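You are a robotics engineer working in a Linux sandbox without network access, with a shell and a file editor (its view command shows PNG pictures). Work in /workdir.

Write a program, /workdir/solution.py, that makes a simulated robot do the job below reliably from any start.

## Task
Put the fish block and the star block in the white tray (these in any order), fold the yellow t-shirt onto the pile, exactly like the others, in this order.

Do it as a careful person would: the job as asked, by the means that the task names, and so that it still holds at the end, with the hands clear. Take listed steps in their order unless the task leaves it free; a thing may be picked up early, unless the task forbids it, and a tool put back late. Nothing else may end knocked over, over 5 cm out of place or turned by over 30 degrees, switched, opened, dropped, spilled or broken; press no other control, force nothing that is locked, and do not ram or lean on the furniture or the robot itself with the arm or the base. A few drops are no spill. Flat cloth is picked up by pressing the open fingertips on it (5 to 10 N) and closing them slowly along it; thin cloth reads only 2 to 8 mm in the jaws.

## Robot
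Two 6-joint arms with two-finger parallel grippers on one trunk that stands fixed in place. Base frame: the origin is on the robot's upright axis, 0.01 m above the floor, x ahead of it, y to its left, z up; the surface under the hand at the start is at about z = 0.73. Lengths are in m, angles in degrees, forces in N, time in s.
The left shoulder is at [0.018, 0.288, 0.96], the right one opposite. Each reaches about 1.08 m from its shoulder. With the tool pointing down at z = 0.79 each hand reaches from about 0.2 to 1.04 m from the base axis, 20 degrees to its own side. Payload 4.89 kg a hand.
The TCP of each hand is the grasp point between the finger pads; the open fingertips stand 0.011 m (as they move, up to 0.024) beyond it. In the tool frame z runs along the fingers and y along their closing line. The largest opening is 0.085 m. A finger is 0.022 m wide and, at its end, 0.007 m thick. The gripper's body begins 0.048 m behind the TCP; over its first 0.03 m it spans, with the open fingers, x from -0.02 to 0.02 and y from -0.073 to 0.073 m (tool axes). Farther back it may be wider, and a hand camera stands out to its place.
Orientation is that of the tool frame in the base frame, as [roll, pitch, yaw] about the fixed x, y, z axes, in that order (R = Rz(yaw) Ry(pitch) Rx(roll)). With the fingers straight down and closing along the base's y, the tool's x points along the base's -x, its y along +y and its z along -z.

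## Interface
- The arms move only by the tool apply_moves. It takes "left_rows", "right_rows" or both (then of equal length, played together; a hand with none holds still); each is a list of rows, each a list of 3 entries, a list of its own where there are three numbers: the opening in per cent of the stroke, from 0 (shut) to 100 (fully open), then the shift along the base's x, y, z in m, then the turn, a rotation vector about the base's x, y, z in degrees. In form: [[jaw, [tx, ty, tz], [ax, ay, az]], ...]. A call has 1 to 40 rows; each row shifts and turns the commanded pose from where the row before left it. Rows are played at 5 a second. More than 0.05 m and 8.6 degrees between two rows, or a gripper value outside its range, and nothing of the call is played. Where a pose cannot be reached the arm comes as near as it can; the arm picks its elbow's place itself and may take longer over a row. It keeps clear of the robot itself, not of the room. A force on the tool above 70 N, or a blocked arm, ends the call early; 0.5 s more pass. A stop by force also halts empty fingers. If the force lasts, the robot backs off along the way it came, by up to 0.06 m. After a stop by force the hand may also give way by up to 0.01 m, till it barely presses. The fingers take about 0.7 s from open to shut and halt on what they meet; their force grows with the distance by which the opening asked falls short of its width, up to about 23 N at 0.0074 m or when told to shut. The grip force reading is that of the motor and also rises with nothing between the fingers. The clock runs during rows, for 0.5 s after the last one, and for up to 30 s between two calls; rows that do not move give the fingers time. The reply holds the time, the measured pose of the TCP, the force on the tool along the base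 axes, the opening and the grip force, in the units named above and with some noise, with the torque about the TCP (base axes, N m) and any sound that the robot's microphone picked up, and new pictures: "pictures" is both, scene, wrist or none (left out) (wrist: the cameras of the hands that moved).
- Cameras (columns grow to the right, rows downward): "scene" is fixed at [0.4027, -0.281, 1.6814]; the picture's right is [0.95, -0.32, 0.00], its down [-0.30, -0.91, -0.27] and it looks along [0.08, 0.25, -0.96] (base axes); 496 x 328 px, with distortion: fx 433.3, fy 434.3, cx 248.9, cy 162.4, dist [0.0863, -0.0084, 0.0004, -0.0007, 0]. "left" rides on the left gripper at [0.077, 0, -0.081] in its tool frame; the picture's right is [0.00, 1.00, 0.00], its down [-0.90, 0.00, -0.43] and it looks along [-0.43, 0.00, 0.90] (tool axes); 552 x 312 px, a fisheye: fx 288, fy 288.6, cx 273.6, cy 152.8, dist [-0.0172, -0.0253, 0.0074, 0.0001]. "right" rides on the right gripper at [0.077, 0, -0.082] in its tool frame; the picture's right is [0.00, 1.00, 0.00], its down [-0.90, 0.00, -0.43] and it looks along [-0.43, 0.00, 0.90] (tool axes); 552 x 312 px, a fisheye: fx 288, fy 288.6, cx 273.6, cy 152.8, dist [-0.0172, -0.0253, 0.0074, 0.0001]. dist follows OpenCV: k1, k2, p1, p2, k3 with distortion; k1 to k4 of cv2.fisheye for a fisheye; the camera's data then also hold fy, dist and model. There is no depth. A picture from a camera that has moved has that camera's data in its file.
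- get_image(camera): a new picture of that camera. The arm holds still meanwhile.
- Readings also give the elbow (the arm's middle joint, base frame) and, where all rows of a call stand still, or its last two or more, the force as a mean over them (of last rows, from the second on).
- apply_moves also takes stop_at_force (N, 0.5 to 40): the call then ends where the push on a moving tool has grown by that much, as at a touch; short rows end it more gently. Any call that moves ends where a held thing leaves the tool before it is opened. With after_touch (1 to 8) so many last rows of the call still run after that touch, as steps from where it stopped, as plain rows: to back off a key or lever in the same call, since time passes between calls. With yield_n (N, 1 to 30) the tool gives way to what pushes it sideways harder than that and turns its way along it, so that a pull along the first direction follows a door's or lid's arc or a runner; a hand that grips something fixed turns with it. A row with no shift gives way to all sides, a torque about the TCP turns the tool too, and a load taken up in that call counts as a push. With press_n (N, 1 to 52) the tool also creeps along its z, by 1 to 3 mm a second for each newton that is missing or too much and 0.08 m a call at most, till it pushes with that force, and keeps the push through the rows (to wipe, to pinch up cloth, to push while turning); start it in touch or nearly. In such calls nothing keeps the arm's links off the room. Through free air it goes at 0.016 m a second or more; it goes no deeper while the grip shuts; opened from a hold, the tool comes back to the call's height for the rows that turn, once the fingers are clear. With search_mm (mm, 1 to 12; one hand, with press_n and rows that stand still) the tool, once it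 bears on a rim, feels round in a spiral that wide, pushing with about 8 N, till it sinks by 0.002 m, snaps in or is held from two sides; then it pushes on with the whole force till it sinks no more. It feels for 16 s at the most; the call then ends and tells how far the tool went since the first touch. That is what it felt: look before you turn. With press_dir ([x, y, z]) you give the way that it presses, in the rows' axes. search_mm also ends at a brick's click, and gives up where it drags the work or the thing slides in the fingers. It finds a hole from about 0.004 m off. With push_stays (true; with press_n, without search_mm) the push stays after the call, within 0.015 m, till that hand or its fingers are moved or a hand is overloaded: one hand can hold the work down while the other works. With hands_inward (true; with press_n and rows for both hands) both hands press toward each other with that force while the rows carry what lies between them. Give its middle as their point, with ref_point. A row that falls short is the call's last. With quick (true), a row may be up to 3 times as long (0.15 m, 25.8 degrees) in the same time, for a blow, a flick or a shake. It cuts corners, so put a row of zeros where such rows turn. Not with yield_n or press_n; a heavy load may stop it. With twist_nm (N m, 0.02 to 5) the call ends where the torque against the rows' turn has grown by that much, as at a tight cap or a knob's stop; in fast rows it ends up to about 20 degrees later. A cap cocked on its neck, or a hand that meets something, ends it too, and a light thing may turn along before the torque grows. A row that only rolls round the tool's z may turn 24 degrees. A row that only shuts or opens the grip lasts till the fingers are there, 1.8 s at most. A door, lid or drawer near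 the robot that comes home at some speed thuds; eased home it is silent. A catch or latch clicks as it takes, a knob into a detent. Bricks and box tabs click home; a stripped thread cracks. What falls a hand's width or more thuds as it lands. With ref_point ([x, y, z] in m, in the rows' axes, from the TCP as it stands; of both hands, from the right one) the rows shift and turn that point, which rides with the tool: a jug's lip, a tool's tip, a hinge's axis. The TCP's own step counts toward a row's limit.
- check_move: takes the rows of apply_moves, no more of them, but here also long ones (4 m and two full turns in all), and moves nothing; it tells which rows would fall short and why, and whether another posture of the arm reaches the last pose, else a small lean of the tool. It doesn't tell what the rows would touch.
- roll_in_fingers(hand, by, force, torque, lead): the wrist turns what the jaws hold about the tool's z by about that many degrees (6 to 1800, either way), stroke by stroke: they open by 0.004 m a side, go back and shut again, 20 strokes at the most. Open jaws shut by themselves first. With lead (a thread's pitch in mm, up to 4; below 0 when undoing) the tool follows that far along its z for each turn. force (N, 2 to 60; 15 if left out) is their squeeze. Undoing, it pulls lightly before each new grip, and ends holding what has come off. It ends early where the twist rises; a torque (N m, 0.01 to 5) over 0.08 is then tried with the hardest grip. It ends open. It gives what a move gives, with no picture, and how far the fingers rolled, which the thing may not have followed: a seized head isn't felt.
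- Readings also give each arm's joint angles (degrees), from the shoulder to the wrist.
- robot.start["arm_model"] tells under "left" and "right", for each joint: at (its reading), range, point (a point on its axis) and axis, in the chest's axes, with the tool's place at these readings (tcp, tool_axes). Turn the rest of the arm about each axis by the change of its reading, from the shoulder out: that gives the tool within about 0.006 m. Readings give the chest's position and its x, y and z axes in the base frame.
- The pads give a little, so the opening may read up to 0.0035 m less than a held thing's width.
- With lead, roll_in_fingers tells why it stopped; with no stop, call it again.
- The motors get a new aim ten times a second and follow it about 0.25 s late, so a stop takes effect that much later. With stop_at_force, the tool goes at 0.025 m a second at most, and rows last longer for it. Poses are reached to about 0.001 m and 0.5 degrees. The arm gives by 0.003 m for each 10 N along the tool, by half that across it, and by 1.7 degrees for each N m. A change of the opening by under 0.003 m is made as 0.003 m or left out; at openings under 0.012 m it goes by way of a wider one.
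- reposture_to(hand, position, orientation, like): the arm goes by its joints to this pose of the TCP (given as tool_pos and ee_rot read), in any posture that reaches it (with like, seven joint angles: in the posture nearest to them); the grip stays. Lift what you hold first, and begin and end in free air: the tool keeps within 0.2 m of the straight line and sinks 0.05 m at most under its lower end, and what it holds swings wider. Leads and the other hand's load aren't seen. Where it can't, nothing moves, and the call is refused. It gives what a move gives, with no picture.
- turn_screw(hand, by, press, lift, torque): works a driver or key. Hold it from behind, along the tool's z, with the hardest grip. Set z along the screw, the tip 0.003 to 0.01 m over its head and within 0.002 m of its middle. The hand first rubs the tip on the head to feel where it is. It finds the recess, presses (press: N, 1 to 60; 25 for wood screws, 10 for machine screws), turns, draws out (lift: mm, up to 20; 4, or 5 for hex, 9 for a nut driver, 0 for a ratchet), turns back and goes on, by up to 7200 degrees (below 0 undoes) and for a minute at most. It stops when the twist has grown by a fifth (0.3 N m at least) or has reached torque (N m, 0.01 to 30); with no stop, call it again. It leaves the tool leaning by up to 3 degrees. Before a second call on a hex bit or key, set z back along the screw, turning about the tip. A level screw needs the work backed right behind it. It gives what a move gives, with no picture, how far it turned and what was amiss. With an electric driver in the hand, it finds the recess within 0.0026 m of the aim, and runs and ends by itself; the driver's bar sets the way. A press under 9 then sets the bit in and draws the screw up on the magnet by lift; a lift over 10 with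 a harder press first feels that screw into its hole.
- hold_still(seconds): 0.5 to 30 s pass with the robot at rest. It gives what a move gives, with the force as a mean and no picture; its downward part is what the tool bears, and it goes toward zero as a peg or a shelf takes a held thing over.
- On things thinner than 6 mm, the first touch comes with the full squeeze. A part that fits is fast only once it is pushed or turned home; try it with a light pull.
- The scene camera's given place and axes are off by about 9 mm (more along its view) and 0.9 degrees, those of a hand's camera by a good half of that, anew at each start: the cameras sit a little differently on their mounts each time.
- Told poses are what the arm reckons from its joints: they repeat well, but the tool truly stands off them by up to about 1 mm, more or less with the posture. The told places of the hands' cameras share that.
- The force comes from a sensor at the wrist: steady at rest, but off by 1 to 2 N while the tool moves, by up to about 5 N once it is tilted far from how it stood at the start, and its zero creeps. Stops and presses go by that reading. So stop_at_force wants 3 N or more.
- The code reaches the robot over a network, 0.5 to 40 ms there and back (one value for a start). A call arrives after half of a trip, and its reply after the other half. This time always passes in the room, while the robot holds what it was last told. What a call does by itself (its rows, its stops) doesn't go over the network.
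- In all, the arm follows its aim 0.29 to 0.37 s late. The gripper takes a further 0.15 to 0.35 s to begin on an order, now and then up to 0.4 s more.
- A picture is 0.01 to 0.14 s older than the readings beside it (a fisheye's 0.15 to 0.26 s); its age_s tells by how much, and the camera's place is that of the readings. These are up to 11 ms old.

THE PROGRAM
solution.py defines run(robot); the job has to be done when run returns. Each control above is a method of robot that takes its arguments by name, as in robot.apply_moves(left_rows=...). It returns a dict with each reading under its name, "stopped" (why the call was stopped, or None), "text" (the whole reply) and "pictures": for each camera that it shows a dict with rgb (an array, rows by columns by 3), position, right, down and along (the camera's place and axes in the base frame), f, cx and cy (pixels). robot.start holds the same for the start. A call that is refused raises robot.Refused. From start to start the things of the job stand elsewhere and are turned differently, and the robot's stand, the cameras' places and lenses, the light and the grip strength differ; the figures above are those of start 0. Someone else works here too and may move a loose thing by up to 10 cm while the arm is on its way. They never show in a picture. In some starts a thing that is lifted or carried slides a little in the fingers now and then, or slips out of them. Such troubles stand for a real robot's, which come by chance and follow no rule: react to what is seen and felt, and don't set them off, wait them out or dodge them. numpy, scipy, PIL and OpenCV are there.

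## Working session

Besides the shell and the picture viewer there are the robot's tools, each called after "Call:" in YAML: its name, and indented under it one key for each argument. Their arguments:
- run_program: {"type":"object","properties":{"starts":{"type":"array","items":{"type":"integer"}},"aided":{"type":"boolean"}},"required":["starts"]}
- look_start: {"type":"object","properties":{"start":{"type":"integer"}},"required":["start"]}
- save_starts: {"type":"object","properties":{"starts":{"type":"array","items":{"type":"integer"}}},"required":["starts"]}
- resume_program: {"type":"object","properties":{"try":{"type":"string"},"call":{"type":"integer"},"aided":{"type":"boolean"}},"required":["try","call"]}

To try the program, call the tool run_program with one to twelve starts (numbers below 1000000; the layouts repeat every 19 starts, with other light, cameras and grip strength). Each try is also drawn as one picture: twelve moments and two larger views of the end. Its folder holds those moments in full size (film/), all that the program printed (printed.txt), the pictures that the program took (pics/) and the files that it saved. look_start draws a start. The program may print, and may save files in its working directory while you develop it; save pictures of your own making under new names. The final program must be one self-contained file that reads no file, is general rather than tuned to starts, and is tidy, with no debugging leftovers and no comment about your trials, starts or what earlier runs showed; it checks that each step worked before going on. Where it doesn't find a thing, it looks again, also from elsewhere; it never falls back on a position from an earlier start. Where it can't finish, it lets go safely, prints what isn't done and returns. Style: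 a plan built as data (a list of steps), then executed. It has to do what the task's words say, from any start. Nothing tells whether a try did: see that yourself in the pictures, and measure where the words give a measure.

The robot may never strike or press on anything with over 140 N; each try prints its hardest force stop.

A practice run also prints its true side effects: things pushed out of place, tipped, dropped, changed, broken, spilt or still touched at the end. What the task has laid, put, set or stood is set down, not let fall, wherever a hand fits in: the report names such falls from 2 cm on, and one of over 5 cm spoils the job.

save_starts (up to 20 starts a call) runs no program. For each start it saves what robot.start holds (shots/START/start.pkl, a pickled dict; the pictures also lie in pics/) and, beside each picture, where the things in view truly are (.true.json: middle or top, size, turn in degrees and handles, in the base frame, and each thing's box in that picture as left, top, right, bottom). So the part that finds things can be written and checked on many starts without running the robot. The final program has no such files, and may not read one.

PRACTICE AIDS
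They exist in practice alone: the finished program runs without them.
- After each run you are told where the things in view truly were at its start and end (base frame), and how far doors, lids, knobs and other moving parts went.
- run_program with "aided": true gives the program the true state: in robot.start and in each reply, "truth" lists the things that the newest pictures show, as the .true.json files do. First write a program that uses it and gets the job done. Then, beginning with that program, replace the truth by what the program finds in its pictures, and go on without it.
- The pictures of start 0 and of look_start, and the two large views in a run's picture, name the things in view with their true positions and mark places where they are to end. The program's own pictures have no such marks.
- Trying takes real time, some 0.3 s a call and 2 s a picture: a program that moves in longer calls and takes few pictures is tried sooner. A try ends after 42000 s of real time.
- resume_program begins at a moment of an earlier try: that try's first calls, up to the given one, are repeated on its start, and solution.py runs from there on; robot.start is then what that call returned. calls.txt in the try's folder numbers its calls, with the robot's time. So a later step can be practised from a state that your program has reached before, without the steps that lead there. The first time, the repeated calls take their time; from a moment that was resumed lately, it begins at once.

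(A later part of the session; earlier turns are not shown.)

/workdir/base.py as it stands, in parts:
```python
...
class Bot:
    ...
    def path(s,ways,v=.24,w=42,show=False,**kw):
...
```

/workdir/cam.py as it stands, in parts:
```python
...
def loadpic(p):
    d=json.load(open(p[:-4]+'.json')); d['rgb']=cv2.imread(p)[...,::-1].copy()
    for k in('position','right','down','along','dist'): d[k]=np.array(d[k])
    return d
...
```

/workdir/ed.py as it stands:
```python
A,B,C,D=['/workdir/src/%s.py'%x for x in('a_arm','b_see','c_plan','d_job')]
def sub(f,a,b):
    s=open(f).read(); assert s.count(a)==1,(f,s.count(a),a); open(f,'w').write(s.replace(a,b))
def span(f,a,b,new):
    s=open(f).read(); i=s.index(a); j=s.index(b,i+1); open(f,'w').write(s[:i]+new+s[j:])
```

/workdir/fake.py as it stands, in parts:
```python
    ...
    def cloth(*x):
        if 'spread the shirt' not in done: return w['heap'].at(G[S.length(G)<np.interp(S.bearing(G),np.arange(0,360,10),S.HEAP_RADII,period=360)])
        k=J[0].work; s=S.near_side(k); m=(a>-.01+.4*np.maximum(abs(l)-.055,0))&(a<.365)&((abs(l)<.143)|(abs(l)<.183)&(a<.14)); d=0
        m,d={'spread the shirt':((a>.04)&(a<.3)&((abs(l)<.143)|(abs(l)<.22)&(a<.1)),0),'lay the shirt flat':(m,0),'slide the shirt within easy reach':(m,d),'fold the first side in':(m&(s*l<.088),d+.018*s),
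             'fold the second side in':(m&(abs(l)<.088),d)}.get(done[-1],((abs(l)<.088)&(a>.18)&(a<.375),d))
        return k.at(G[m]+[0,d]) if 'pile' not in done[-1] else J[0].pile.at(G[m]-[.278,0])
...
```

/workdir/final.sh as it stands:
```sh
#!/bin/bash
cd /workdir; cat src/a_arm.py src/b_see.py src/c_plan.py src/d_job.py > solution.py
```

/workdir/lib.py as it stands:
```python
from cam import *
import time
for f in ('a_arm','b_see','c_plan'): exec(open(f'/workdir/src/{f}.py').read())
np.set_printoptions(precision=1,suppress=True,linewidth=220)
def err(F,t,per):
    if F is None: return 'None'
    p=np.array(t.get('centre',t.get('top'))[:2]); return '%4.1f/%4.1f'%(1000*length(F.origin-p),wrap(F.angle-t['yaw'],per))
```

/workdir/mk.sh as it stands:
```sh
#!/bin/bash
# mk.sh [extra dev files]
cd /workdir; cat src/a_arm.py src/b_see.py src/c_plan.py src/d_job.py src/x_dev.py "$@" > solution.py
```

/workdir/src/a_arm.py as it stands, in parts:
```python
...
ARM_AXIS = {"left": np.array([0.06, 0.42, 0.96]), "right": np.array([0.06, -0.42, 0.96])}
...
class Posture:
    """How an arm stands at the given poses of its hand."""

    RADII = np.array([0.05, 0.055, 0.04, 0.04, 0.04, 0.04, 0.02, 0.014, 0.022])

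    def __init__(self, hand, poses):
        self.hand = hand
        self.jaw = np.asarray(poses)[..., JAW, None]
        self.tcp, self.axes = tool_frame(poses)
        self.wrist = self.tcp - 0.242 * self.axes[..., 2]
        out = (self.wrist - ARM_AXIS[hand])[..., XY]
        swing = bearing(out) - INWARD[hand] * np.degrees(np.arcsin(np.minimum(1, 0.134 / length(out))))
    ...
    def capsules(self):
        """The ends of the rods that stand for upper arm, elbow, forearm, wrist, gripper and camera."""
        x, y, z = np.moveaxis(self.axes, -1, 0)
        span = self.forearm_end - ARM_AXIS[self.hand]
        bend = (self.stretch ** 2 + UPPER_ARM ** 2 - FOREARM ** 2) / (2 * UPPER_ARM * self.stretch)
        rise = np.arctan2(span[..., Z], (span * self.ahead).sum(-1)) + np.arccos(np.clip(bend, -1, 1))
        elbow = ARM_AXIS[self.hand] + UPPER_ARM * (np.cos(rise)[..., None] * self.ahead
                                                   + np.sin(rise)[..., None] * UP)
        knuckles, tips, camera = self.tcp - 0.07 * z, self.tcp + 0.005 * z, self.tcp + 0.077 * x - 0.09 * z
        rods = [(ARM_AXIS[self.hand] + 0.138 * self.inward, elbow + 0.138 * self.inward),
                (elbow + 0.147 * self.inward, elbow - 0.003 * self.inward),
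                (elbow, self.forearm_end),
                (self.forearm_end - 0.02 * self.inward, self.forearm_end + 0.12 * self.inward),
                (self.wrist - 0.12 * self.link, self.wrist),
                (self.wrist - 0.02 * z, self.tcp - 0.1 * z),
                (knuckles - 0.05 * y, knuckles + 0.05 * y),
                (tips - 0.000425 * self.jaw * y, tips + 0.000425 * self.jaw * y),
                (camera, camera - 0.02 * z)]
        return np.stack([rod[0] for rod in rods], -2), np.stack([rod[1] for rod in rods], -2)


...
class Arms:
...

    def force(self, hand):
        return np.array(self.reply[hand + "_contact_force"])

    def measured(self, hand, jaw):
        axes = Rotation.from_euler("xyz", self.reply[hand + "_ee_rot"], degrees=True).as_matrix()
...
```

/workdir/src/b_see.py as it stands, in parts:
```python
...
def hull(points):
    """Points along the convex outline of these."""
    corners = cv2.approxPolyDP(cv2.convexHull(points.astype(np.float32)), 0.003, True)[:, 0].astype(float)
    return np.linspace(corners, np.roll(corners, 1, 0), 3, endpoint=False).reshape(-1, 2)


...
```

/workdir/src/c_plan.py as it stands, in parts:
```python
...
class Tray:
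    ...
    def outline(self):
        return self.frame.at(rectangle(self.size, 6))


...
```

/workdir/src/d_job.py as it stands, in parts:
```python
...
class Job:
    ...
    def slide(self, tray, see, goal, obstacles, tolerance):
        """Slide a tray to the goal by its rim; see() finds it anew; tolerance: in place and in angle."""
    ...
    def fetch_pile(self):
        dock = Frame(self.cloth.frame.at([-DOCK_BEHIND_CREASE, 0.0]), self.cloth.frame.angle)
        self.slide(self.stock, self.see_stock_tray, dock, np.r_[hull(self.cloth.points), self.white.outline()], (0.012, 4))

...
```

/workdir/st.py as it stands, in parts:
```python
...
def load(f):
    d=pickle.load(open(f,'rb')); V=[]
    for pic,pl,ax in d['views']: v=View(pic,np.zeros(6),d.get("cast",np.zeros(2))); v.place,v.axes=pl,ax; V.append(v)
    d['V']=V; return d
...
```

```bash
cd /workdir && python - <<'E'
from ed import *
sub(A,"RADII = np.array([0.05, 0.055,","RADII = np.array([0.082, 0.07,")
sub(A,"(ARM_AXIS[self.hand] + 0.138 * self.inward, elbow + 0.138 * self.inward)","(ARM_AXIS[self.hand] + 0.15 * self.inward, elbow + 0.15 * self.inward)")
sub(A,"(elbow + 0.147 * self.inward, elbow - 0.003 * self.inward)","(elbow + 0.18 * self.inward, elbow)")
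sub(A,'''    def force(self, hand):
        return np.array(self.reply[hand + "_contact_force"])

''','')
sub(D,'''        self.slide(self.stock, self.see_stock_tray, dock, np.r_[hull(self.cloth.points), self.white.outline()], (0.012, 4))''','''        obstacles = np.r_[hull(self.cloth.points), self.white.outline()]
        self.slide(self.stock, self.see_stock_tray, dock, obstacles, (0.012, 4))''')
E
./mk.sh; python t4.py 2>&1 | cut -c1-200; OMP_NUM_THREADS=1 python fake.py
```

```text
0 [ 80. -12.] -157.5 effort 43 11s r0/0 | r0/4 | r0/-4 | r0/0 |
1 [56. 34.] -60.0 effort 67 8s l4/0 | l0/-36 | l0/36 | l4/0 |
2 [80. -8.] 150.0 effort 58 13s l0/0 | r42/0 r0/-96 | r4/96 r38/0 | l0/0 |
3 there is no room on the table where both hands can fold
4 [46. 24.] -37.5 effort 46 12s l0/0 | l0/-26 | l0/26 | l0/0 |
5 [44. 10.] -30.0 effort 37 15s r0/0 | l0/41 | l0/-41 | r0/0 |
6 [58.  2.] -90.0 effort 56 12s r0/0 | r4/-37 | r4/37 | r0/0 |
7 [ 80. -14.] -157.5 effort 47 10s l0/0 | r0/-27 | r0/27 | l0/0 |
8 [48. 22.] -52.5 effort 45 15s r0/0 | l0/-4 | l0/4 | r0/0 |
9 [54. 32.] -52.5 effort 68 9s l0/0 | l0/-29 | l0/29 | l0/0 |
10 [50. 12.] -45.0 effort 51 13s l0/0 | l0/-7 | l0/7 | l0/0 |
11 [ 80. -14.] -157.5 effort 47 8s r0/0 | r0/20 | r0/-20 | r0/0 |
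12 [48. 26.] -52.5 effort 50 15s r0/0 | l0/-4 | l2/4 | r0/0 |
13 [80. -8.] -172.5 effort 38 16s l0/0 | r0/-24 | r0/24 | l0/0 |
14 [ 82. -12.] -165.0 effort 42 12s r0/0 | r0/-13 | r0/13 | r2/0 |
15 [76. -6.] 142.5 effort 46 15s l0/0 | r6/-102 | r4/102 | l0/0 |
16 [ 80. -12.] -165.0 effort 37 14s r2/0 | r0/-28 | r0/28 | l0/0 |
17 [56. 30.] -60.0 effort 56 11s l0/0 | l6/11 | l4/-11 | l0/0 |
18 [ 78. -12.] -165.0 effort 37 14s r2/0 | r0/-50 | r0/50 | l0/0 |
40 [46. 26.] -37.5 effort 57 11s l0/0 | l0/-14 | l0/14 | l0/0 |
48 [74. 36.] -67.5 effort 386 3s l0/0 | a tray is out of reach, or its way is not free
64 [78. 22.] 165.0 effort 65 6s l0/0 | l30/0 l0/-110 | l0/110 l28/0 | l0/0 |
72 [72. 10.] -165.0 effort 39 14s r0/0 | l0/-94 | l0/94 | r0/0 |
22 [ 44. -12.] -7.5 effort 53 14s r0/0 | r10/100 | r0/-100 | r0/0 |
29 [72. 18.] -75.0 effort 95 10s l0/0 | a tray is out of reach, or its way is not free
0 gap 0.010 t 227 
1 gap 0.008 t 233 
2 gap 0.013 t 253 
3 gap 0.061 t 70 Not done: make room for folding: there is no room on the table where both hands can fold.
4 gap 0.019 t 240 
5 gap 0.019 t 234 
6 gap 0.016 t 239 
7 gap 0.019 t 233 
8 gap 0.019 t 228 
9 gap 0.016 t 234 
10 gap 0.019 t 248 
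11 gap 0.019 t 229 
12 gap 0.019 t 230 
13 gap 0.021 t 227 
14 gap 0.021 t 228 
15 gap 0.019 t 225 
16 gap 0.019 t 231 
17 gap 0.012 t 240 
18 gap 0.019 t 228 
40 gap 0.019 t 225 
48 gap 0.009 t 174 Not done: slide the pile near: a tray is out of reach, or its way is not free.
64 gap 0.011 t 259 
72 gap 0.012 t 224 
22 gap 0.019 t 245 
29 gap 0.010 t 180 Not done: slide the pile near: a tray is out of reach, or its way is not free.
```

```bash
cd /workdir && ./final.sh && python -c "import solution" && wc -l solution.py && awk 'length>120' solution.py; ls runs/033_start5/pics | tail -30 | tr '\n' ' '; cat runs/033_start5/pics/$(ls runs/033_start5/pics | grep json | grep -v true | tail -1)
```

```text
1495 solution.py
144_left.json 144_left.png 146_left.json 146_left.png 155_left.json 155_left.png 157_left.json 157_left.png 159_left.json 159_left.png 161_left.json 161_left.png 168_left.json 168_left.png 170_left.json 170_left.png 172_left.json 172_left.png 174_left.json 174_left.png 182_left.json 182_left.png 184_left.json 184_left.png 187_left.json 187_left.png 195_left.json 195_left.png 197_left.json 197_left.png {"position": [0.4713, 0.0339, 1.03], "right": [0.2247, 0.9744, 0.0045], "down": [0.9593, -0.222, 0.1746], "along": [0.1712, -0.0349, -0.9846], "f": 288.0, "cx": 273.6, "cy": 152.8, "fy": 288.6, "dist": [-0.0172, -0.0253, 0.0074, 0.0001], "model": "fisheye", "age_s": 0.173}
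```

Call:
run_program:
  starts: [1000,1001,1002,1003,1004,1005,1006,1007,1008,1009,1010,1011]

```text
start 1000: the program ran to its end; ended at 295 s after 159 calls; force stops 0; side effects: none; picture: runs/035_start1000/film.png
truly, at the start (base frame, m): fish block middle [0.6, 0.067, 0.758], turned -141.0 degrees; white tray top [0.649, -0.052, 0.748], turned -138.0 degrees; star block middle [0.514, 0.017, 0.758], turned -158.0 degrees; yellow t-shirt middle [0.711, -0.27, 0.778], its own corners (two of the hem, then the upper outer ends) [[0.62, -0.225, 0.747], [0.683, -0.292, 0.745], [0.71, -0.37, 0.748], [0.755, -0.179, 0.745]], the middle of its top edge [0.807, -0.308, 0.755], 23% lying open; print block tray middle [0.649, -0.052, 0.75], turned -138.0 degrees; boat block middle [0.638, -0.108, 0.762], turned -138.0 degrees
truly, at the end (base frame, m): fish block middle [0.659, 0.0, 0.762], turned -139.0 degrees; white tray top [0.65, -0.053, 0.748], turned -139.0 degrees; star block middle [0.593, -0.056, 0.762], turned -139.0 degrees; yellow t-shirt middle [1.061, 0.336, 0.802], its own corners (two of the hem, then the upper outer ends) [[1.122, 0.33, 0.808], [1.078, 0.256, 0.799], [1.057, 0.306, 0.799], [1.119, 0.33, 0.798]], the middle of its top edge [1.116, 0.258, 0.791], 28% lying open

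start 1001: the program ran to its end; ended at 292 s after 159 calls; force stops 0; side effects: none; picture: runs/035_start1001/film.png
truly, at the start (base frame, m): fish block middle [0.683, 0.067, 0.759], turned 159.0 degrees; white tray top [0.563, -0.002, 0.749], turned 134.0 degrees; star block middle [0.607, 0.141, 0.759], turned 145.0 degrees; yellow t-shirt middle [0.42, -0.143, 0.779], its own corners (two of the hem, then the upper outer ends) [[0.462, -0.05, 0.749], [0.397, -0.116, 0.747], [0.32, -0.145, 0.749], [0.513, -0.183, 0.746]], the middle of its top edge [0.386, -0.241, 0.756], 23% lying open; boat block middle [0.506, 0.006, 0.763], turned 134.0 degrees; print block tray middle [0.563, -0.002, 0.751], turned 134.0 degrees
truly, at the end (base frame, m): fish block middle [0.618, -0.01, 0.763], turned 134.0 degrees; white tray top [0.564, -0.002, 0.749], turned 133.0 degrees; star block middle [0.558, 0.053, 0.763], turned 134.0 degrees; yellow t-shirt middle [0.991, -0.425, 0.803], its own corners (two of the hem, then the upper outer ends) [[0.941, -0.508, 0.794], [0.911, -0.444, 0.8], [0.955, -0.394, 0.8], [1.021, -0.454, 0.8]], the middle of its top edge [0.918, -0.484, 0.796], 27% lying open

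start 1002: the program ran to its end; ended at 297 s after 159 calls; force stops 0; side effects: none; picture: runs/035_start1002/film.png
truly, at the start (base frame, m): fish block middle [0.768, -0.018, 0.748], turned 139.0 degrees; white tray top [0.653, -0.089, 0.738], turned 130.0 degrees; star block middle [0.729, 0.045, 0.748], turned 136.0 degrees; yellow t-shirt middle [0.492, -0.224, 0.768], its own corners (two of the hem, then the upper outer ends) [[0.546, -0.138, 0.737], [0.473, -0.194, 0.735], [0.393, -0.213, 0.738], [0.579, -0.276, 0.735]], the middle of its top edge [0.445, -0.316, 0.745], 23% lying open; boat block middle [0.597, -0.077, 0.752], turned 130.0 degrees
truly, at the end (base frame, m): fish block middle [0.704, -0.102, 0.752], turned 129.0 degrees; white tray top [0.651, -0.087, 0.738], turned 129.0 degrees; star block middle [0.649, -0.032, 0.752], turned 129.0 degrees; yellow t-shirt middle [1.019, -0.515, 0.792], its own corners (two of the hem, then the upper outer ends) [[0.962, -0.584, 0.789], [0.938, -0.514, 0.788], [0.977, -0.502, 0.785], [1.045, -0.561, 0.788]], the middle of its top edge [0.942, -0.569, 0.783], 28% lying open

start 1003: the program ran to its end; ended at 288 s after 159 calls; force stops 0; side effects: none; picture: runs/035_start1003/film.png
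truly, at the start (base frame, m): fish block middle [0.735, 0.254, 0.753], turned 135.0 degrees; white tray top [0.621, 0.18, 0.744], turned 142.0 degrees; star block middle [0.66, 0.325, 0.753], turned 140.0 degrees; yellow t-shirt middle [0.449, 0.047, 0.773], its own corners (two of the hem, then the upper outer ends) [[0.497, 0.136, 0.743], [0.428, 0.075, 0.741], [0.349, 0.051, 0.743], [0.539, 0.0, 0.74]], the middle of its top edge [0.408, -0.048, 0.75], 23% lying open; boat block middle [0.564, 0.181, 0.757], turned 142.0 degrees; print block tray middle [0.621, 0.18, 0.745], turned 142.0 degrees
truly, at the end (base frame, m): fish block middle [0.676, 0.181, 0.757], turned 142.0 degrees; white tray top [0.622, 0.181, 0.744], turned 141.0 degrees; star block middle [0.609, 0.236, 0.757], turned 142.0 degrees; yellow t-shirt middle [1.111, -0.215, 0.797], its own corners (two of the hem, then the upper outer ends) [[1.105, -0.29, 0.794], [1.047, -0.255, 0.793], [1.069, -0.249, 0.789], [1.14, -0.241, 0.794]], the middle of its top edge [1.071, -0.308, 0.783], 29% lying open; boat block middle [0.565, 0.182, 0.757], turned 141.0 degrees; print block tray middle [0.622, 0.181, 0.745], turned 141.0 degrees

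start 1004: the program ran to its end; ended at 315 s after 167 calls; force stops 0; side effects: none; picture: runs/035_start1004/film.png
truly, at the start (base frame, m): fish block middle [0.701, -0.001, 0.757], turned 117.0 degrees; white tray top [0.586, -0.071, 0.747], turned 132.0 degrees; star block middle [0.649, 0.058, 0.757], turned 140.0 degrees; yellow t-shirt middle [0.452, -0.237, 0.777], its own corners (two of the hem, then the upper outer ends) [[0.5, -0.148, 0.746], [0.431, -0.209, 0.744], [0.352, -0.232, 0.747], [0.542, -0.284, 0.744]], the middle of its top edge [0.411, -0.332, 0.754], 23% lying open; boat block middle [0.53, -0.061, 0.761], turned 132.0 degrees; print block tray middle [0.586, -0.071, 0.749], turned 132.0 degrees
truly, at the end (base frame, m): fish block middle [0.64, -0.081, 0.761], turned 132.0 degrees; white tray top [0.587, -0.071, 0.747], turned 132.0 degrees; star block middle [0.582, -0.017, 0.761], turned 132.0 degrees; yellow t-shirt middle [1.019, -0.524, 0.801], its own corners (two of the hem, then the upper outer ends) [[0.977, -0.601, 0.797], [0.948, -0.552, 0.797], [0.974, -0.509, 0.797], [1.048, -0.541, 0.8]], the middle of its top edge [0.958, -0.597, 0.79], 27% lying open

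start 1005: the program ran to its end; ended at 320 s after 167 calls; force stops 0; side effects: none; picture: runs/035_start1005/film.png
truly, at the start (base frame, m): fish block middle [0.677, 0.146, 0.763], turned -145.0 degrees; white tray top [0.73, 0.015, 0.753], turned -136.0 degrees; star block middle [0.582, 0.076, 0.763], turned -149.0 degrees; yellow t-shirt middle [0.85, -0.146, 0.782], its own corners (two of the hem, then the upper outer ends) [[0.767, -0.087, 0.752], [0.82, -0.164, 0.75], [0.834, -0.244, 0.753], [0.907, -0.062, 0.75]], the middle of its top edge [0.94, -0.198, 0.759], 23% lying open; print block tray middle [0.73, 0.015, 0.754], turned -136.0 degrees; boat block middle [0.722, -0.042, 0.767], turned -136.0 degrees
truly, at the end (base frame, m): fish block middle [0.738, 0.069, 0.767], turned -136.0 degrees; white tray top [0.731, 0.015, 0.753], turned -136.0 degrees; star block middle [0.676, 0.009, 0.767], turned -136.0 degrees; yellow t-shirt middle [1.097, 0.418, 0.806], its own corners (two of the hem, then the upper outer ends) [[1.135, 0.353, 0.803], [1.09, 0.328, 0.801], [1.044, 0.379, 0.803], [1.124, 0.397, 0.808]], the middle of its top edge [1.129, 0.332, 0.796], 28% lying open

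start 1006: the program ran to its end; ended at 321 s after 167 calls; force stops 0; side effects: none; picture: runs/035_start1006/film.png
truly, at the start (base frame, m): fish block middle [0.699, -0.028, 0.758], turned 143.0 degrees; white tray top [0.571, -0.067, 0.748], turned 133.0 degrees; star block middle [0.634, 0.042, 0.758], turned 135.0 degrees; yellow t-shirt middle [0.447, -0.243, 0.778], its own corners (two of the hem, then the upper outer ends) [[0.495, -0.153, 0.747], [0.426, -0.214, 0.745], [0.348, -0.239, 0.748], [0.538, -0.288, 0.745]], the middle of its top edge [0.408, -0.338, 0.755], 23% lying open; boat block middle [0.515, -0.058, 0.762], turned 133.0 degrees; print block tray middle [0.571, -0.067, 0.75], turned 133.0 degrees
truly, at the end (base frame, m): fish block middle [0.625, -0.075, 0.762], turned 134.0 degrees; white tray top [0.571, -0.066, 0.748], turned 133.0 degrees; star block middle [0.564, -0.011, 0.762], turned 133.0 degrees; yellow t-shirt middle [0.971, -0.549, 0.802], its own corners (two of the hem, then the upper outer ends) [[0.97, -0.638, 0.8], [0.898, -0.586, 0.799], [0.939, -0.525, 0.804], [0.961, -0.6, 0.794]], the middle of its top edge [0.931, -0.639, 0.79], 29% lying open

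start 1007: the program ran to its end; ended at 296 s after 170 calls; force stops 0; side effects: none; picture: runs/035_start1007/film.png
truly, at the start (base frame, m): fish block middle [0.74, -0.066, 0.745], turned 130.0 degrees; white tray top [0.607, -0.126, 0.735], turned 135.0 degrees; star block middle [0.65, 0.019, 0.745], turned 164.0 degrees; yellow t-shirt middle [0.457, -0.282, 0.765], its own corners (two of the hem, then the upper outer ends) [[0.508, -0.193, 0.735], [0.437, -0.253, 0.733], [0.357, -0.274, 0.735], [0.546, -0.331, 0.732]], the middle of its top edge [0.413, -0.375, 0.742], 23% lying open; boat block middle [0.551, -0.119, 0.749], turned 135.0 degrees; print block tray middle [0.607, -0.126, 0.737], turned 135.0 degrees
truly, at the end (base frame, m): fish block middle [0.659, -0.133, 0.749], turned 135.0 degrees; white tray top [0.606, -0.126, 0.735], turned 135.0 degrees; star block middle [0.597, -0.071, 0.749], turned 135.0 degrees; yellow t-shirt middle [1.028, -0.509, 0.789], its own corners (two of the hem, then the upper outer ends) [[0.978, -0.569, 0.785], [0.941, -0.498, 0.787], [1.015, -0.478, 0.785], [1.012, -0.562, 0.786]], the middle of its top edge [0.93, -0.53, 0.777], 29% lying open; boat block middle [0.549, -0.119, 0.749], turned 135.0 degrees

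start 1008: the program ran to its end; ended at 345 s after 202 calls; force stops 0; side effects: tee board was pushed out of place; picture: runs/035_start1008/film.png
truly, at the start (base frame, m): fish block middle [0.659, 0.144, 0.762], turned -140.0 degrees; white tray top [0.731, 0.049, 0.752], turned -144.0 degrees; star block middle [0.573, 0.113, 0.762], turned -146.0 degrees; yellow t-shirt middle [0.815, -0.163, 0.782], its own corners (two of the hem, then the upper outer ends) [[0.732, -0.103, 0.751], [0.784, -0.18, 0.749], [0.798, -0.261, 0.752], [0.872, -0.079, 0.749]], the middle of its top edge [0.904, -0.215, 0.759], 23% lying open; boat block middle [0.715, -0.006, 0.766], turned -144.0 degrees; print block tray middle [0.731, 0.049, 0.753], turned -144.0 degrees
truly, at the end (base frame, m): fish block middle [0.677, 0.049, 0.766], turned -144.0 degrees; white tray top [0.732, 0.048, 0.752], turned -144.0 degrees; star block middle [0.746, 0.103, 0.766], turned -143.0 degrees; yellow t-shirt middle [0.744, 0.371, 0.805], its own corners (two of the hem, then the upper outer ends) [[0.826, 0.368, 0.803], [0.795, 0.311, 0.802], [0.738, 0.309, 0.802], [0.776, 0.374, 0.797]], the middle of its top edge [0.82, 0.333, 0.782], 27% lying open; folded yellow t-shirt middle [0.727, 0.382, 0.782], turned -116.0 degrees; folded yellow t-shirt middle [0.747, 0.371, 0.762], turned -114.0 degrees; stock tray middle [0.751, 0.369, 0.753], turned -114.0 degrees
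Not done: slide the pile back: a tray does not go where it should.
Not done: check that the blocks are still in the tray.

start 1009: the program ran to its end; ended at 298 s after 159 calls; force stops 0; side effects: none; picture: runs/035_start1009/film.png
truly, at the start (base frame, m): fish block middle [0.632, 0.133, 0.762], turned -122.0 degrees; white tray top [0.734, 0.051, 0.752], turned -124.0 degrees; star block middle [0.575, 0.047, 0.762], turned -133.0 degrees; yellow t-shirt middle [0.885, -0.113, 0.782], its own corners (two of the hem, then the upper outer ends) [[0.783, -0.107, 0.751], [0.868, -0.144, 0.749], [0.922, -0.205, 0.752], [0.889, -0.012, 0.749]], the middle of its top edge [0.988, -0.11, 0.759], 23% lying open; boat block middle [0.737, -0.006, 0.766], turned -124.0 degrees
truly, at the end (base frame, m): fish block middle [0.732, 0.104, 0.766], turned -125.0 degrees; white tray top [0.734, 0.05, 0.752], turned -125.0 degrees; star block middle [0.682, 0.035, 0.766], turned -126.0 degrees; yellow t-shirt middle [0.876, 0.571, 0.806], its own corners (two of the hem, then the upper outer ends) [[0.956, 0.606, 0.803], [0.925, 0.511, 0.807], [0.885, 0.513, 0.807], [0.91, 0.611, 0.801]], the middle of its top edge [0.959, 0.53, 0.797], 27% lying open

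start 1010: the program ran to its end; ended at 84 s after 63 calls; force stops 0; side effects: none; picture: runs/035_start1010/film.png
truly, at the start (base frame, m): fish block middle [0.746, -0.515, 0.764], turned 159.0 degrees; white tray top [0.672, -0.647, 0.754], turned 173.0 degrees; star block middle [0.658, -0.512, 0.764], turned 173.0 degrees; yellow t-shirt middle [0.601, -0.832, 0.783], its own corners (two of the hem, then the upper outer ends) [[0.59, -0.731, 0.753], [0.567, -0.82, 0.751], [0.516, -0.885, 0.754], [0.701, -0.819, 0.751]], the middle of its top edge [0.621, -0.933, 0.76], 23% lying open; boat block middle [0.623, -0.676, 0.768], turned 173.0 degrees; print block tray middle [0.672, -0.647, 0.755], turned 173.0 degrees
truly, at the end (base frame, m): fish block middle [0.718, -0.62, 0.768], turned 173.0 degrees; white tray top [0.672, -0.647, 0.754], turned 173.0 degrees; star block middle [0.633, -0.609, 0.768], turned 173.0 degrees; yellow t-shirt middle [0.601, -0.832, 0.783], its own corners (two of the hem, then the upper outer ends) [[0.59, -0.731, 0.753], [0.567, -0.82, 0.751], [0.516, -0.885, 0.754], [0.701, -0.819, 0.751]], the middle of its top edge [0.621, -0.933, 0.76], 23% lying open; boat block middle [0.623, -0.676, 0.768], turned 173.0 degrees; print block tray middle [0.672, -0.647, 0.755], turned 173.0 degrees
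Not done: make room for folding: there is no room on the table where both hands can fold.
Not done: spread the shirt.
Not done: lay the shirt flat.
Not done: fold the first side in.
Not done: fold the second side in.
Not done: fold the shirt across.
Not done: slide the pile near.
Not done: lay the shirt on the pile.
Not done: check that the shirt lies like the others.
Not done: check that the blocks are still in the tray.

start 1011: the program ran to its end; ended at 358 s after 202 calls; force stops 0; side effects: tee board was pushed out of place; picture: runs/035_start1011/film.png
truly, at the start (base frame, m): fish block middle [0.638, 0.094, 0.755], turned -116.0 degrees; white tray top [0.757, 0.037, 0.746], turned -120.0 degrees; star block middle [0.586, 0.017, 0.755], turned -107.0 degrees; yellow t-shirt middle [0.875, -0.158, 0.775], its own corners (two of the hem, then the upper outer ends) [[0.779, -0.125, 0.745], [0.85, -0.184, 0.743], [0.886, -0.258, 0.746], [0.907, -0.062, 0.743]], the middle of its top edge [0.975, -0.184, 0.752], 23% lying open; print block tray middle [0.757, 0.037, 0.747], turned -120.0 degrees; boat block middle [0.764, -0.02, 0.759], turned -120.0 degrees
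truly, at the end (base frame, m): fish block middle [0.707, 0.014, 0.759], turned -120.0 degrees; white tray top [0.758, 0.036, 0.746], turned -120.0 degrees; star block middle [0.751, 0.089, 0.759], turned -121.0 degrees; yellow t-shirt middle [0.888, 0.472, 0.799], its own corners (two of the hem, then the upper outer ends) [[0.964, 0.464, 0.798], [0.933, 0.426, 0.797], [0.896, 0.409, 0.801], [0.92, 0.498, 0.802]], the middle of its top edge [0.955, 0.425, 0.772], 26% lying open
Not done: slide the pile back: a tray does not go where it should.
Not done: check that the blocks are still in the tray.
```

```bash
cd /workdir; sed -n '128,175p' runs/035_start1008/calls.txt | tr '\n' ';'; ls runs/035_start1008/pics | grep png | tail -32 | tr '\n' ' '; ls runs/035_start1011/pics | grep png | tail -32 | tr '\n' ' '; cat mo.py
```

```text
128 238.1 s apply_moves;129 242.9 s apply_moves;130 244.7 s apply_moves;131 247.8 s apply_moves;132 247.9 s get_image;133 249.3 s apply_moves;134 249.3 s get_image;135 251.1 s apply_moves;136 251.1 s get_image;137 252.5 s apply_moves;138 252.5 s get_image;139 254.7 s apply_moves;140 255.7 s apply_moves;141 257.5 s apply_moves;142 259.4 s apply_moves;143 259.4 s get_image;144 260.9 s apply_moves;145 260.9 s get_image;146 263.0 s apply_moves;147 264.2 s apply_moves;148 266.1 s apply_moves;149 268.1 s apply_moves;150 268.1 s get_image;151 269.6 s apply_moves;152 269.6 s get_image;153 271.8 s apply_moves;154 273.0 s apply_moves;155 274.9 s apply_moves;156 276.9 s apply_moves;157 276.9 s get_image;158 278.4 s apply_moves;159 278.4 s get_image;160 280.6 s apply_moves;161 281.6 s apply_moves;162 283.5 s apply_moves;163 285.3 s apply_moves;164 285.3 s get_image;165 286.8 s apply_moves;166 286.8 s get_image;167 289.0 s apply_moves;168 290.1 s apply_moves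;169 291.9 s apply_moves;170 294.0 s apply_moves;171 294.0 s get_image;172 295.5 s apply_moves;173 295.5 s get_image;174 297.7 s apply_moves;175 298.8 s apply_moves;108_left.png 116_left.png 118_left.png 125_left.png 127_left.png 135_left.png 137_left.png 139_left.png 148_left.png 150_left.png 152_left.png 154_left.png 161_left.png 163_left.png 166_left.png 168_left.png 173_left.png 175_left.png 181_left.png 183_left.png 188_left.png 190_left.png 196_left.png 198_left.png 203_left.png 206_left.png 211_left.png 213_left.png 221_left.png 223_left.png 228_left.png 236_left.png 109_left.png 116_left.png 119_left.png 126_left.png 128_left.png 135_left.png 138_left.png 140_left.png 148_left.png 150_left.png 152_left.png 154_left.png 161_left.png 164_left.png 166_left.png 168_left.png 173_left.png 175_left.png 181_left.png 183_left.png 188_left.png 191_left.png 196_left.png 198_left.png 204_left.png 206_left.png 211_left.png 213_left.png 221_left.png 223_left.png 229_left.png 236_left.png import sys,cv2,numpy as np,glob
# mo.py cols scale files...
cols=int(sys.argv[1]); sc=float(sys.argv[2]); fs=sys.argv[3:]
ims=[cv2.resize(cv2.imread(f),None,fx=sc,fy=sc,interpolation=cv2.INTER_CUBIC if sc>1 else cv2.INTER_AREA) for f in fs]
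H=max(i.shape[0] for i in ims);W=max(i.shape[1] for i in ims)
o=np.zeros((H*((len(ims)+cols-1)//cols),W*cols,3),np.uint8)
for k,(i,f) in enumerate(zip(ims,fs)):
    cv2.putText(i,f.split('/')[-1][:-4],(3,14),0,.45,(255,0,255),1)
    o[k//cols*H:k//cols*H+i.shape[0],k%cols*W:k%cols*W+i.shape[1]]=i
cv2.imwrite('/workdir/view/z.png',o)
```

View /workdir/runs/035_start1008/film.png

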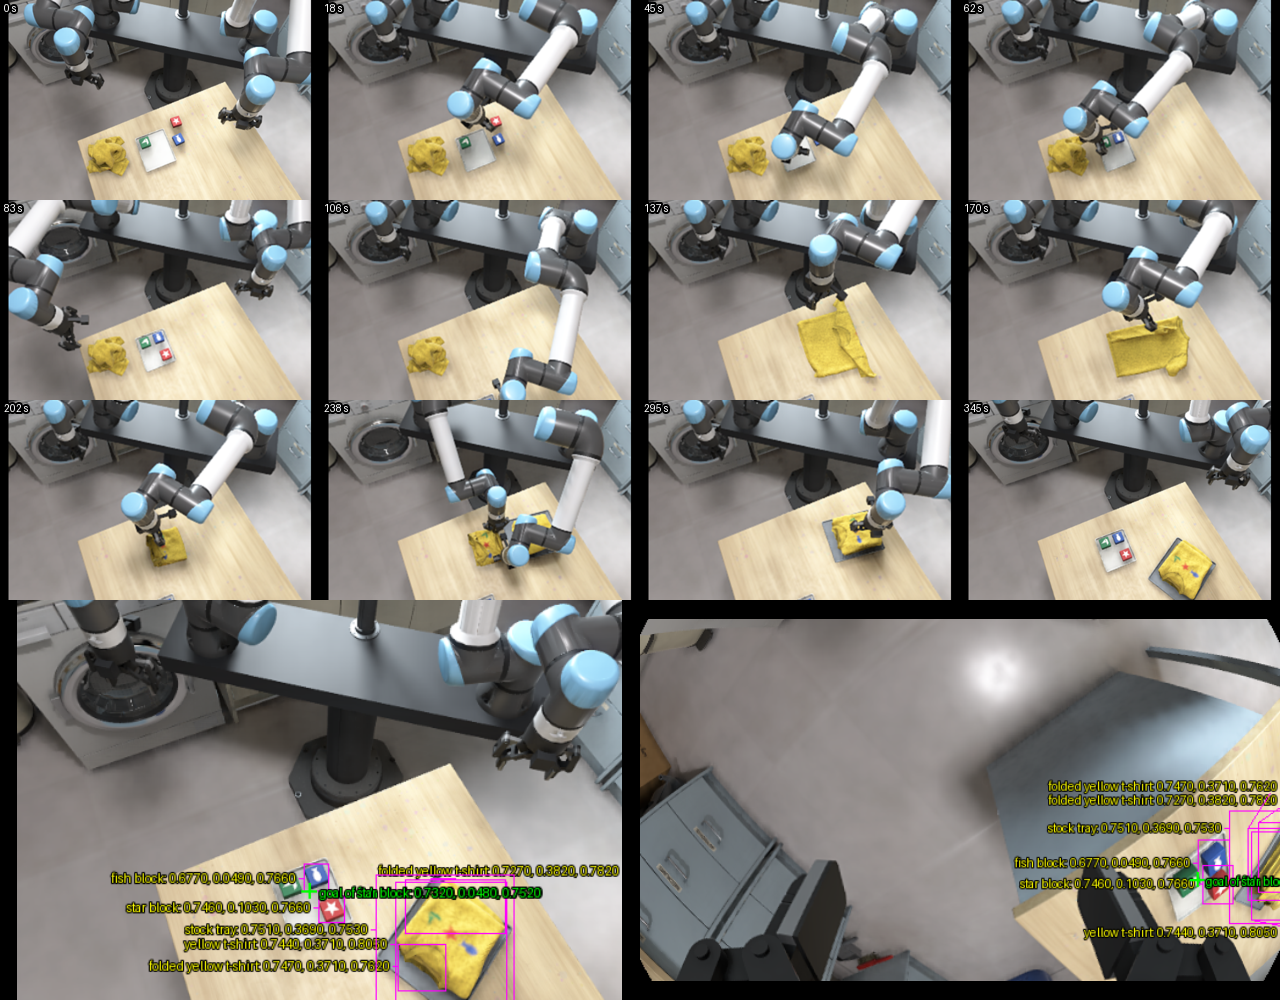

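```bash
cd /workdir && python mo.py 3 1 runs/035_start1008/pics/{127,137,139,148,150,154}_left.png runs/035_start1011/pics/{128,138,140,148,150,154}_left.png; cat cam.py | head -60; cat lib.py
```

```text
import numpy as np, cv2, pickle, json, glob
def project(pic,P):
    d=np.asarray(P,float)-np.asarray(pic['position'])
    x,y,z=d@np.asarray(pic['right']),d@np.asarray(pic['down']),d@np.asarray(pic['along'])
    k=pic['dist']
    if pic['model']=='fisheye':
        r=np.hypot(x,y)+1e-9; th=np.arctan2(r,z); t2=th*th
        s=th*(1+t2*(k[0]+t2*(k[1]+t2*(k[2]+t2*k[3]))))/r
        u,v=x*s,y*s; ok=th<1.15
    else:
        ok=z>0.05; z=np.where(ok,z,1); a,b=x/z,y/z; r2=a*a+b*b; ok=ok&(r2<1.5)
        g=1+r2*(k[0]+r2*(k[1]+r2*k[4]))
        u=a*g+2*k[2]*a*b+k[3]*(r2+2*a*a); v=b*g+k[2]*(r2+2*b*b)+2*k[3]*a*b
    u=u*pic['f']+pic['cx']; v=v*pic['fy']+pic['cy']
    h,w=pic['rgb'].shape[:2]
    return u,v,ok&(u>=0)&(v>=0)&(u<=w-1)&(v<=h-1)
def ortho(pic,z,x0,x1,y0,y1,res):
    xs=np.arange(x1,x0,-res); ys=np.arange(y1,y0,-res)
    X,Y=np.meshgrid(xs,ys,indexing='ij')
    u,v,ok=project(pic,np.stack([X,Y,np.full_like(X,z)],-1))
    im=cv2.remap(pic['rgb'],u.astype('f4'),v.astype('f4'),cv2.INTER_CUBIC)
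    im[~ok]=0
    return im,ok
def start(i): return pickle.load(open(f'/workdir/shots/{i}/start.pkl','rb'))
def truth(i):
    th={}
    for f in glob.glob(f'/workdir/shots/{i}/pics/*.true.json'):
        for t in json.load(open(f))['things']: th[t['name']]=t
    return th
def loadpic(p):
    d=json.load(open(p[:-4]+'.json')); d['rgb']=cv2.imread(p)[...,::-1].copy()
    for k in('position','right','down','along','dist'): d[k]=np.array(d[k])
    return d
def survey(i): return pickle.load(open(f'/workdir/runs/00{6 if i<10 else 7}_start{i}/survey.pkl','rb'))
def D(i): return pickle.load(open(glob.glob(f'/workdir/runs/0[12][019]_start{i}/D.pkl')[0],'rb'))
DS=[i for i in range(19,38) if i not in(26,28)]
def show(ims,cols,sc=1):
    ims=[cv2.resize(np.ascontiguousarray(i),None,fx=sc,fy=sc,interpolation=cv2.INTER_CUBIC if sc>1 else cv2.INTER_AREA) for i in ims]
    H=max(i.shape[0] for i in ims);W=max(i.shape[1] for i in ims); o=np.zeros((H*((len(ims)+cols-1)//cols),W*cols,3),np.uint8)
    for k,i in enumerate(ims): o[k//cols*H:k//cols*H+i.shape[0],k%cols*W:k%cols*W+i.shape[1]]=i
    cv2.imwrite('/workdir/view/z.png',o[...,::-1])
GS=[301,83,327,46,376,39,40,54,45,374,14,300]
def G(i): return pickle.load(open(f'/workdir/runs/031_start{i}/G.pkl','rb'))
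from cam import *
import time
for f in ('a_arm','b_see','c_plan'): exec(open(f'/workdir/src/{f}.py').read())
np.set_printoptions(precision=1,suppress=True,linewidth=220)
def err(F,t,per):
    if F is None: return 'None'
    p=np.array(t.get('centre',t.get('top'))[:2]); return '%4.1f/%4.1f'%(1000*length(F.origin-p),wrap(F.angle-t['yaw'],per))
```

View /workdir/view/z.png

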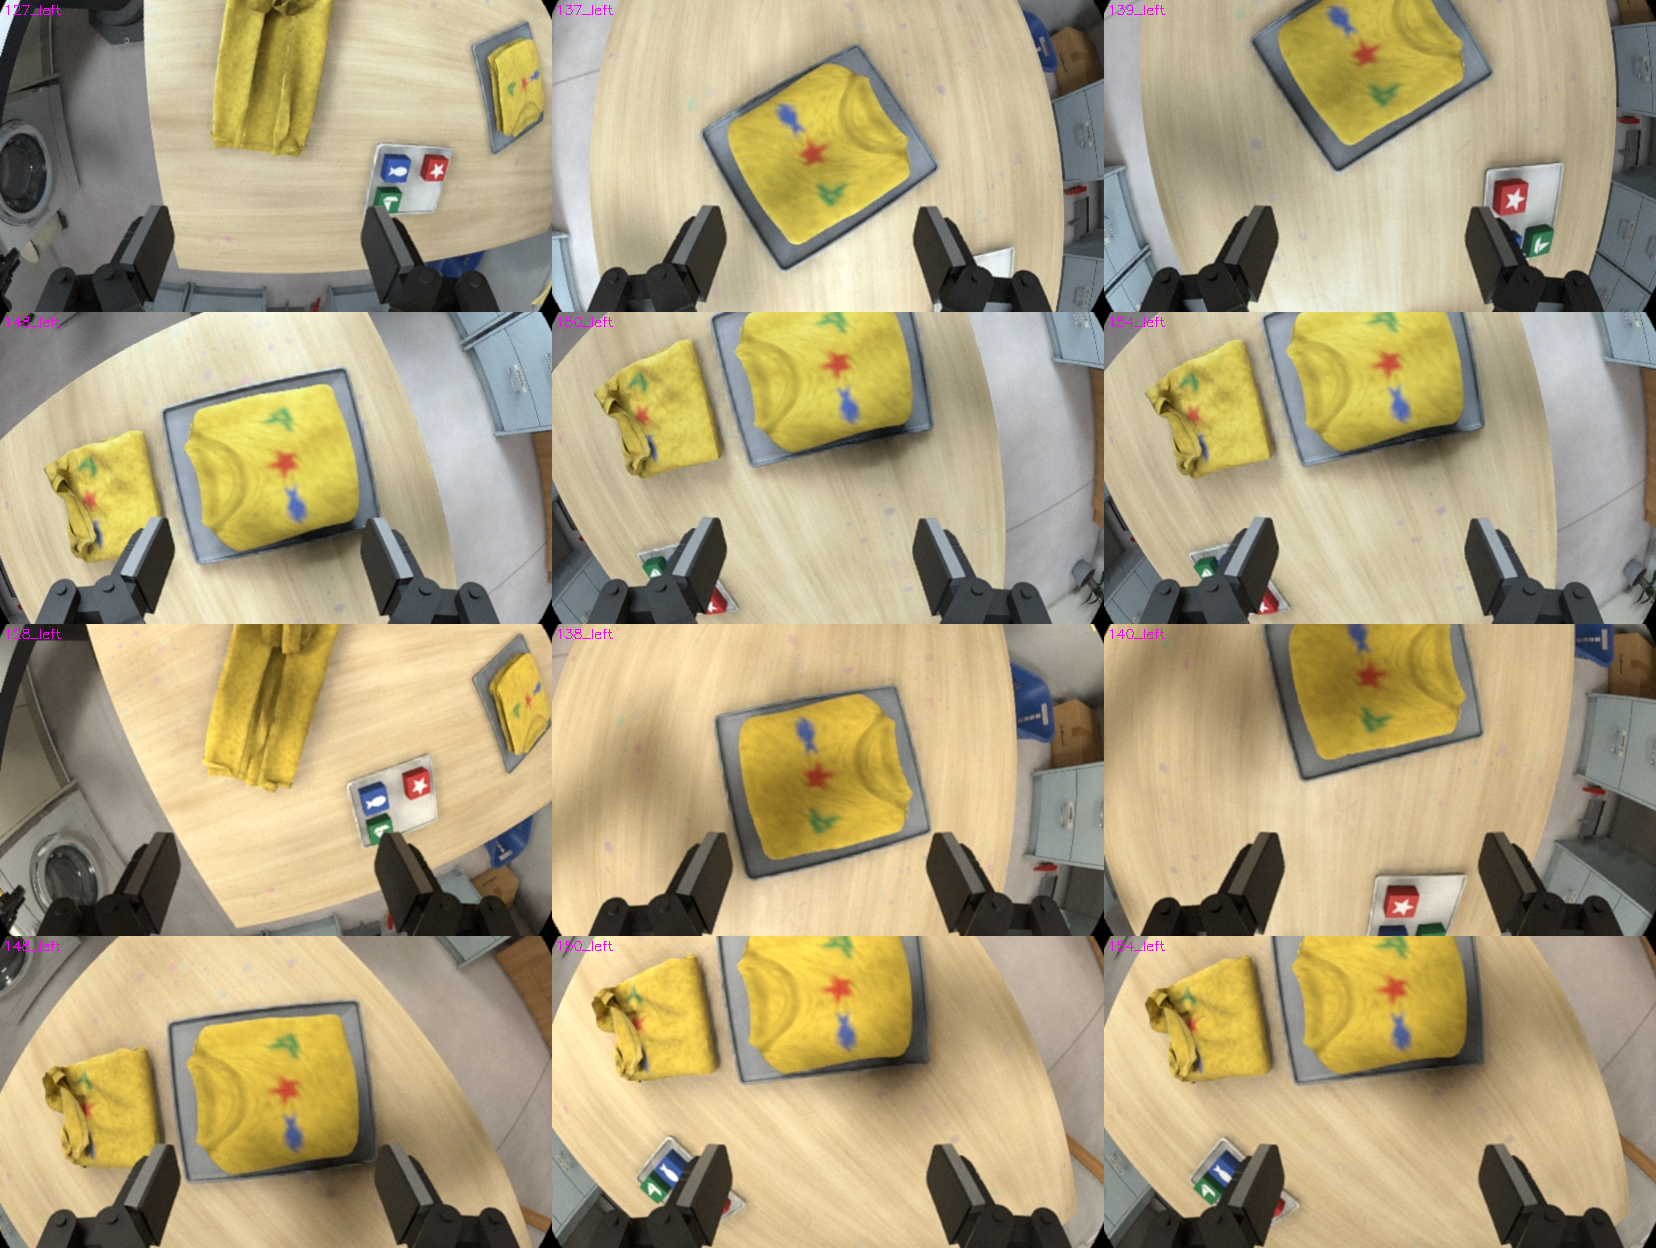

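```bash
cd /workdir && cat > t21.py <<'E'
from lib import *
import sys,os
# ortho of stock tray right before / after the carry, and at the end
def views(d):
    for f in sorted(glob.glob(d+'/pics/*.png')):
        if 'scene' not in f: yield f,loadpic(f)
E
python mo.py 3 1 runs/035_start1008/pics/{161,163,213}_left.png runs/035_start1011/pics/{161,164,213}_left.png
python - <<'E'
import glob,json,numpy as np,os
for d in sorted(glob.glob('/workdir/runs/03[23]_*'))+sorted(glob.glob('/workdir/runs/02[456]_*')):
    o=[]
    for f in sorted(glob.glob(d+'/pics/*.true.json')):
        T=json.load(open(f))['things']; tr=[t for t in T if t['name']=='stock tray']; sh=sorted([t for t in T if t['name'].startswith('folded')],key=lambda t:t['centre'][2])
        if tr and len(sh)==2:
            c=np.array(tr[0].get('centre',tr[0].get('top'))[:2]); a=np.radians(tr[0]['yaw']+90); u=np.array([np.cos(a),np.sin(a)])
            v=tuple(int(round(1000*(np.array(s['centre'][:2])-c)@u)) for s in sh)
            if not o or max(abs(np.subtract(v,o[-1][1])))>1: o.append((os.path.basename(f)[:3],v))
    print(os.path.basename(d),o)
E
```

```text
032_start1 []
032_start10 []
032_start11 []
032_start22 []
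032_start301 []
032_start376 []
032_start4 []
032_start40 []
032_start46 []
032_start6 []
032_start64 []
032_start9 []
033_start0 []
033_start1 []
033_start13 []
033_start14 []
033_start15 []
033_start17 []
033_start2 []
033_start22 []
033_start376 []
033_start5 []
033_start6 []
033_start8 []
024_start0 []
024_start1 []
024_start13 []
024_start2 []
024_start5 []
024_start8 []
025_start10 []
025_start11 []
025_start12 []
025_start15 []
025_start16 []
025_start17 []
025_start22 []
025_start4 []
025_start5 []
025_start6 []
025_start7 []
025_start9 []
026_start0 []
026_start10 []
026_start12 []
026_start14 []
026_start16 []
026_start18 []
026_start2 []
026_start22 []
026_start4 []
026_start5 []
026_start6 []
026_start7 []
```

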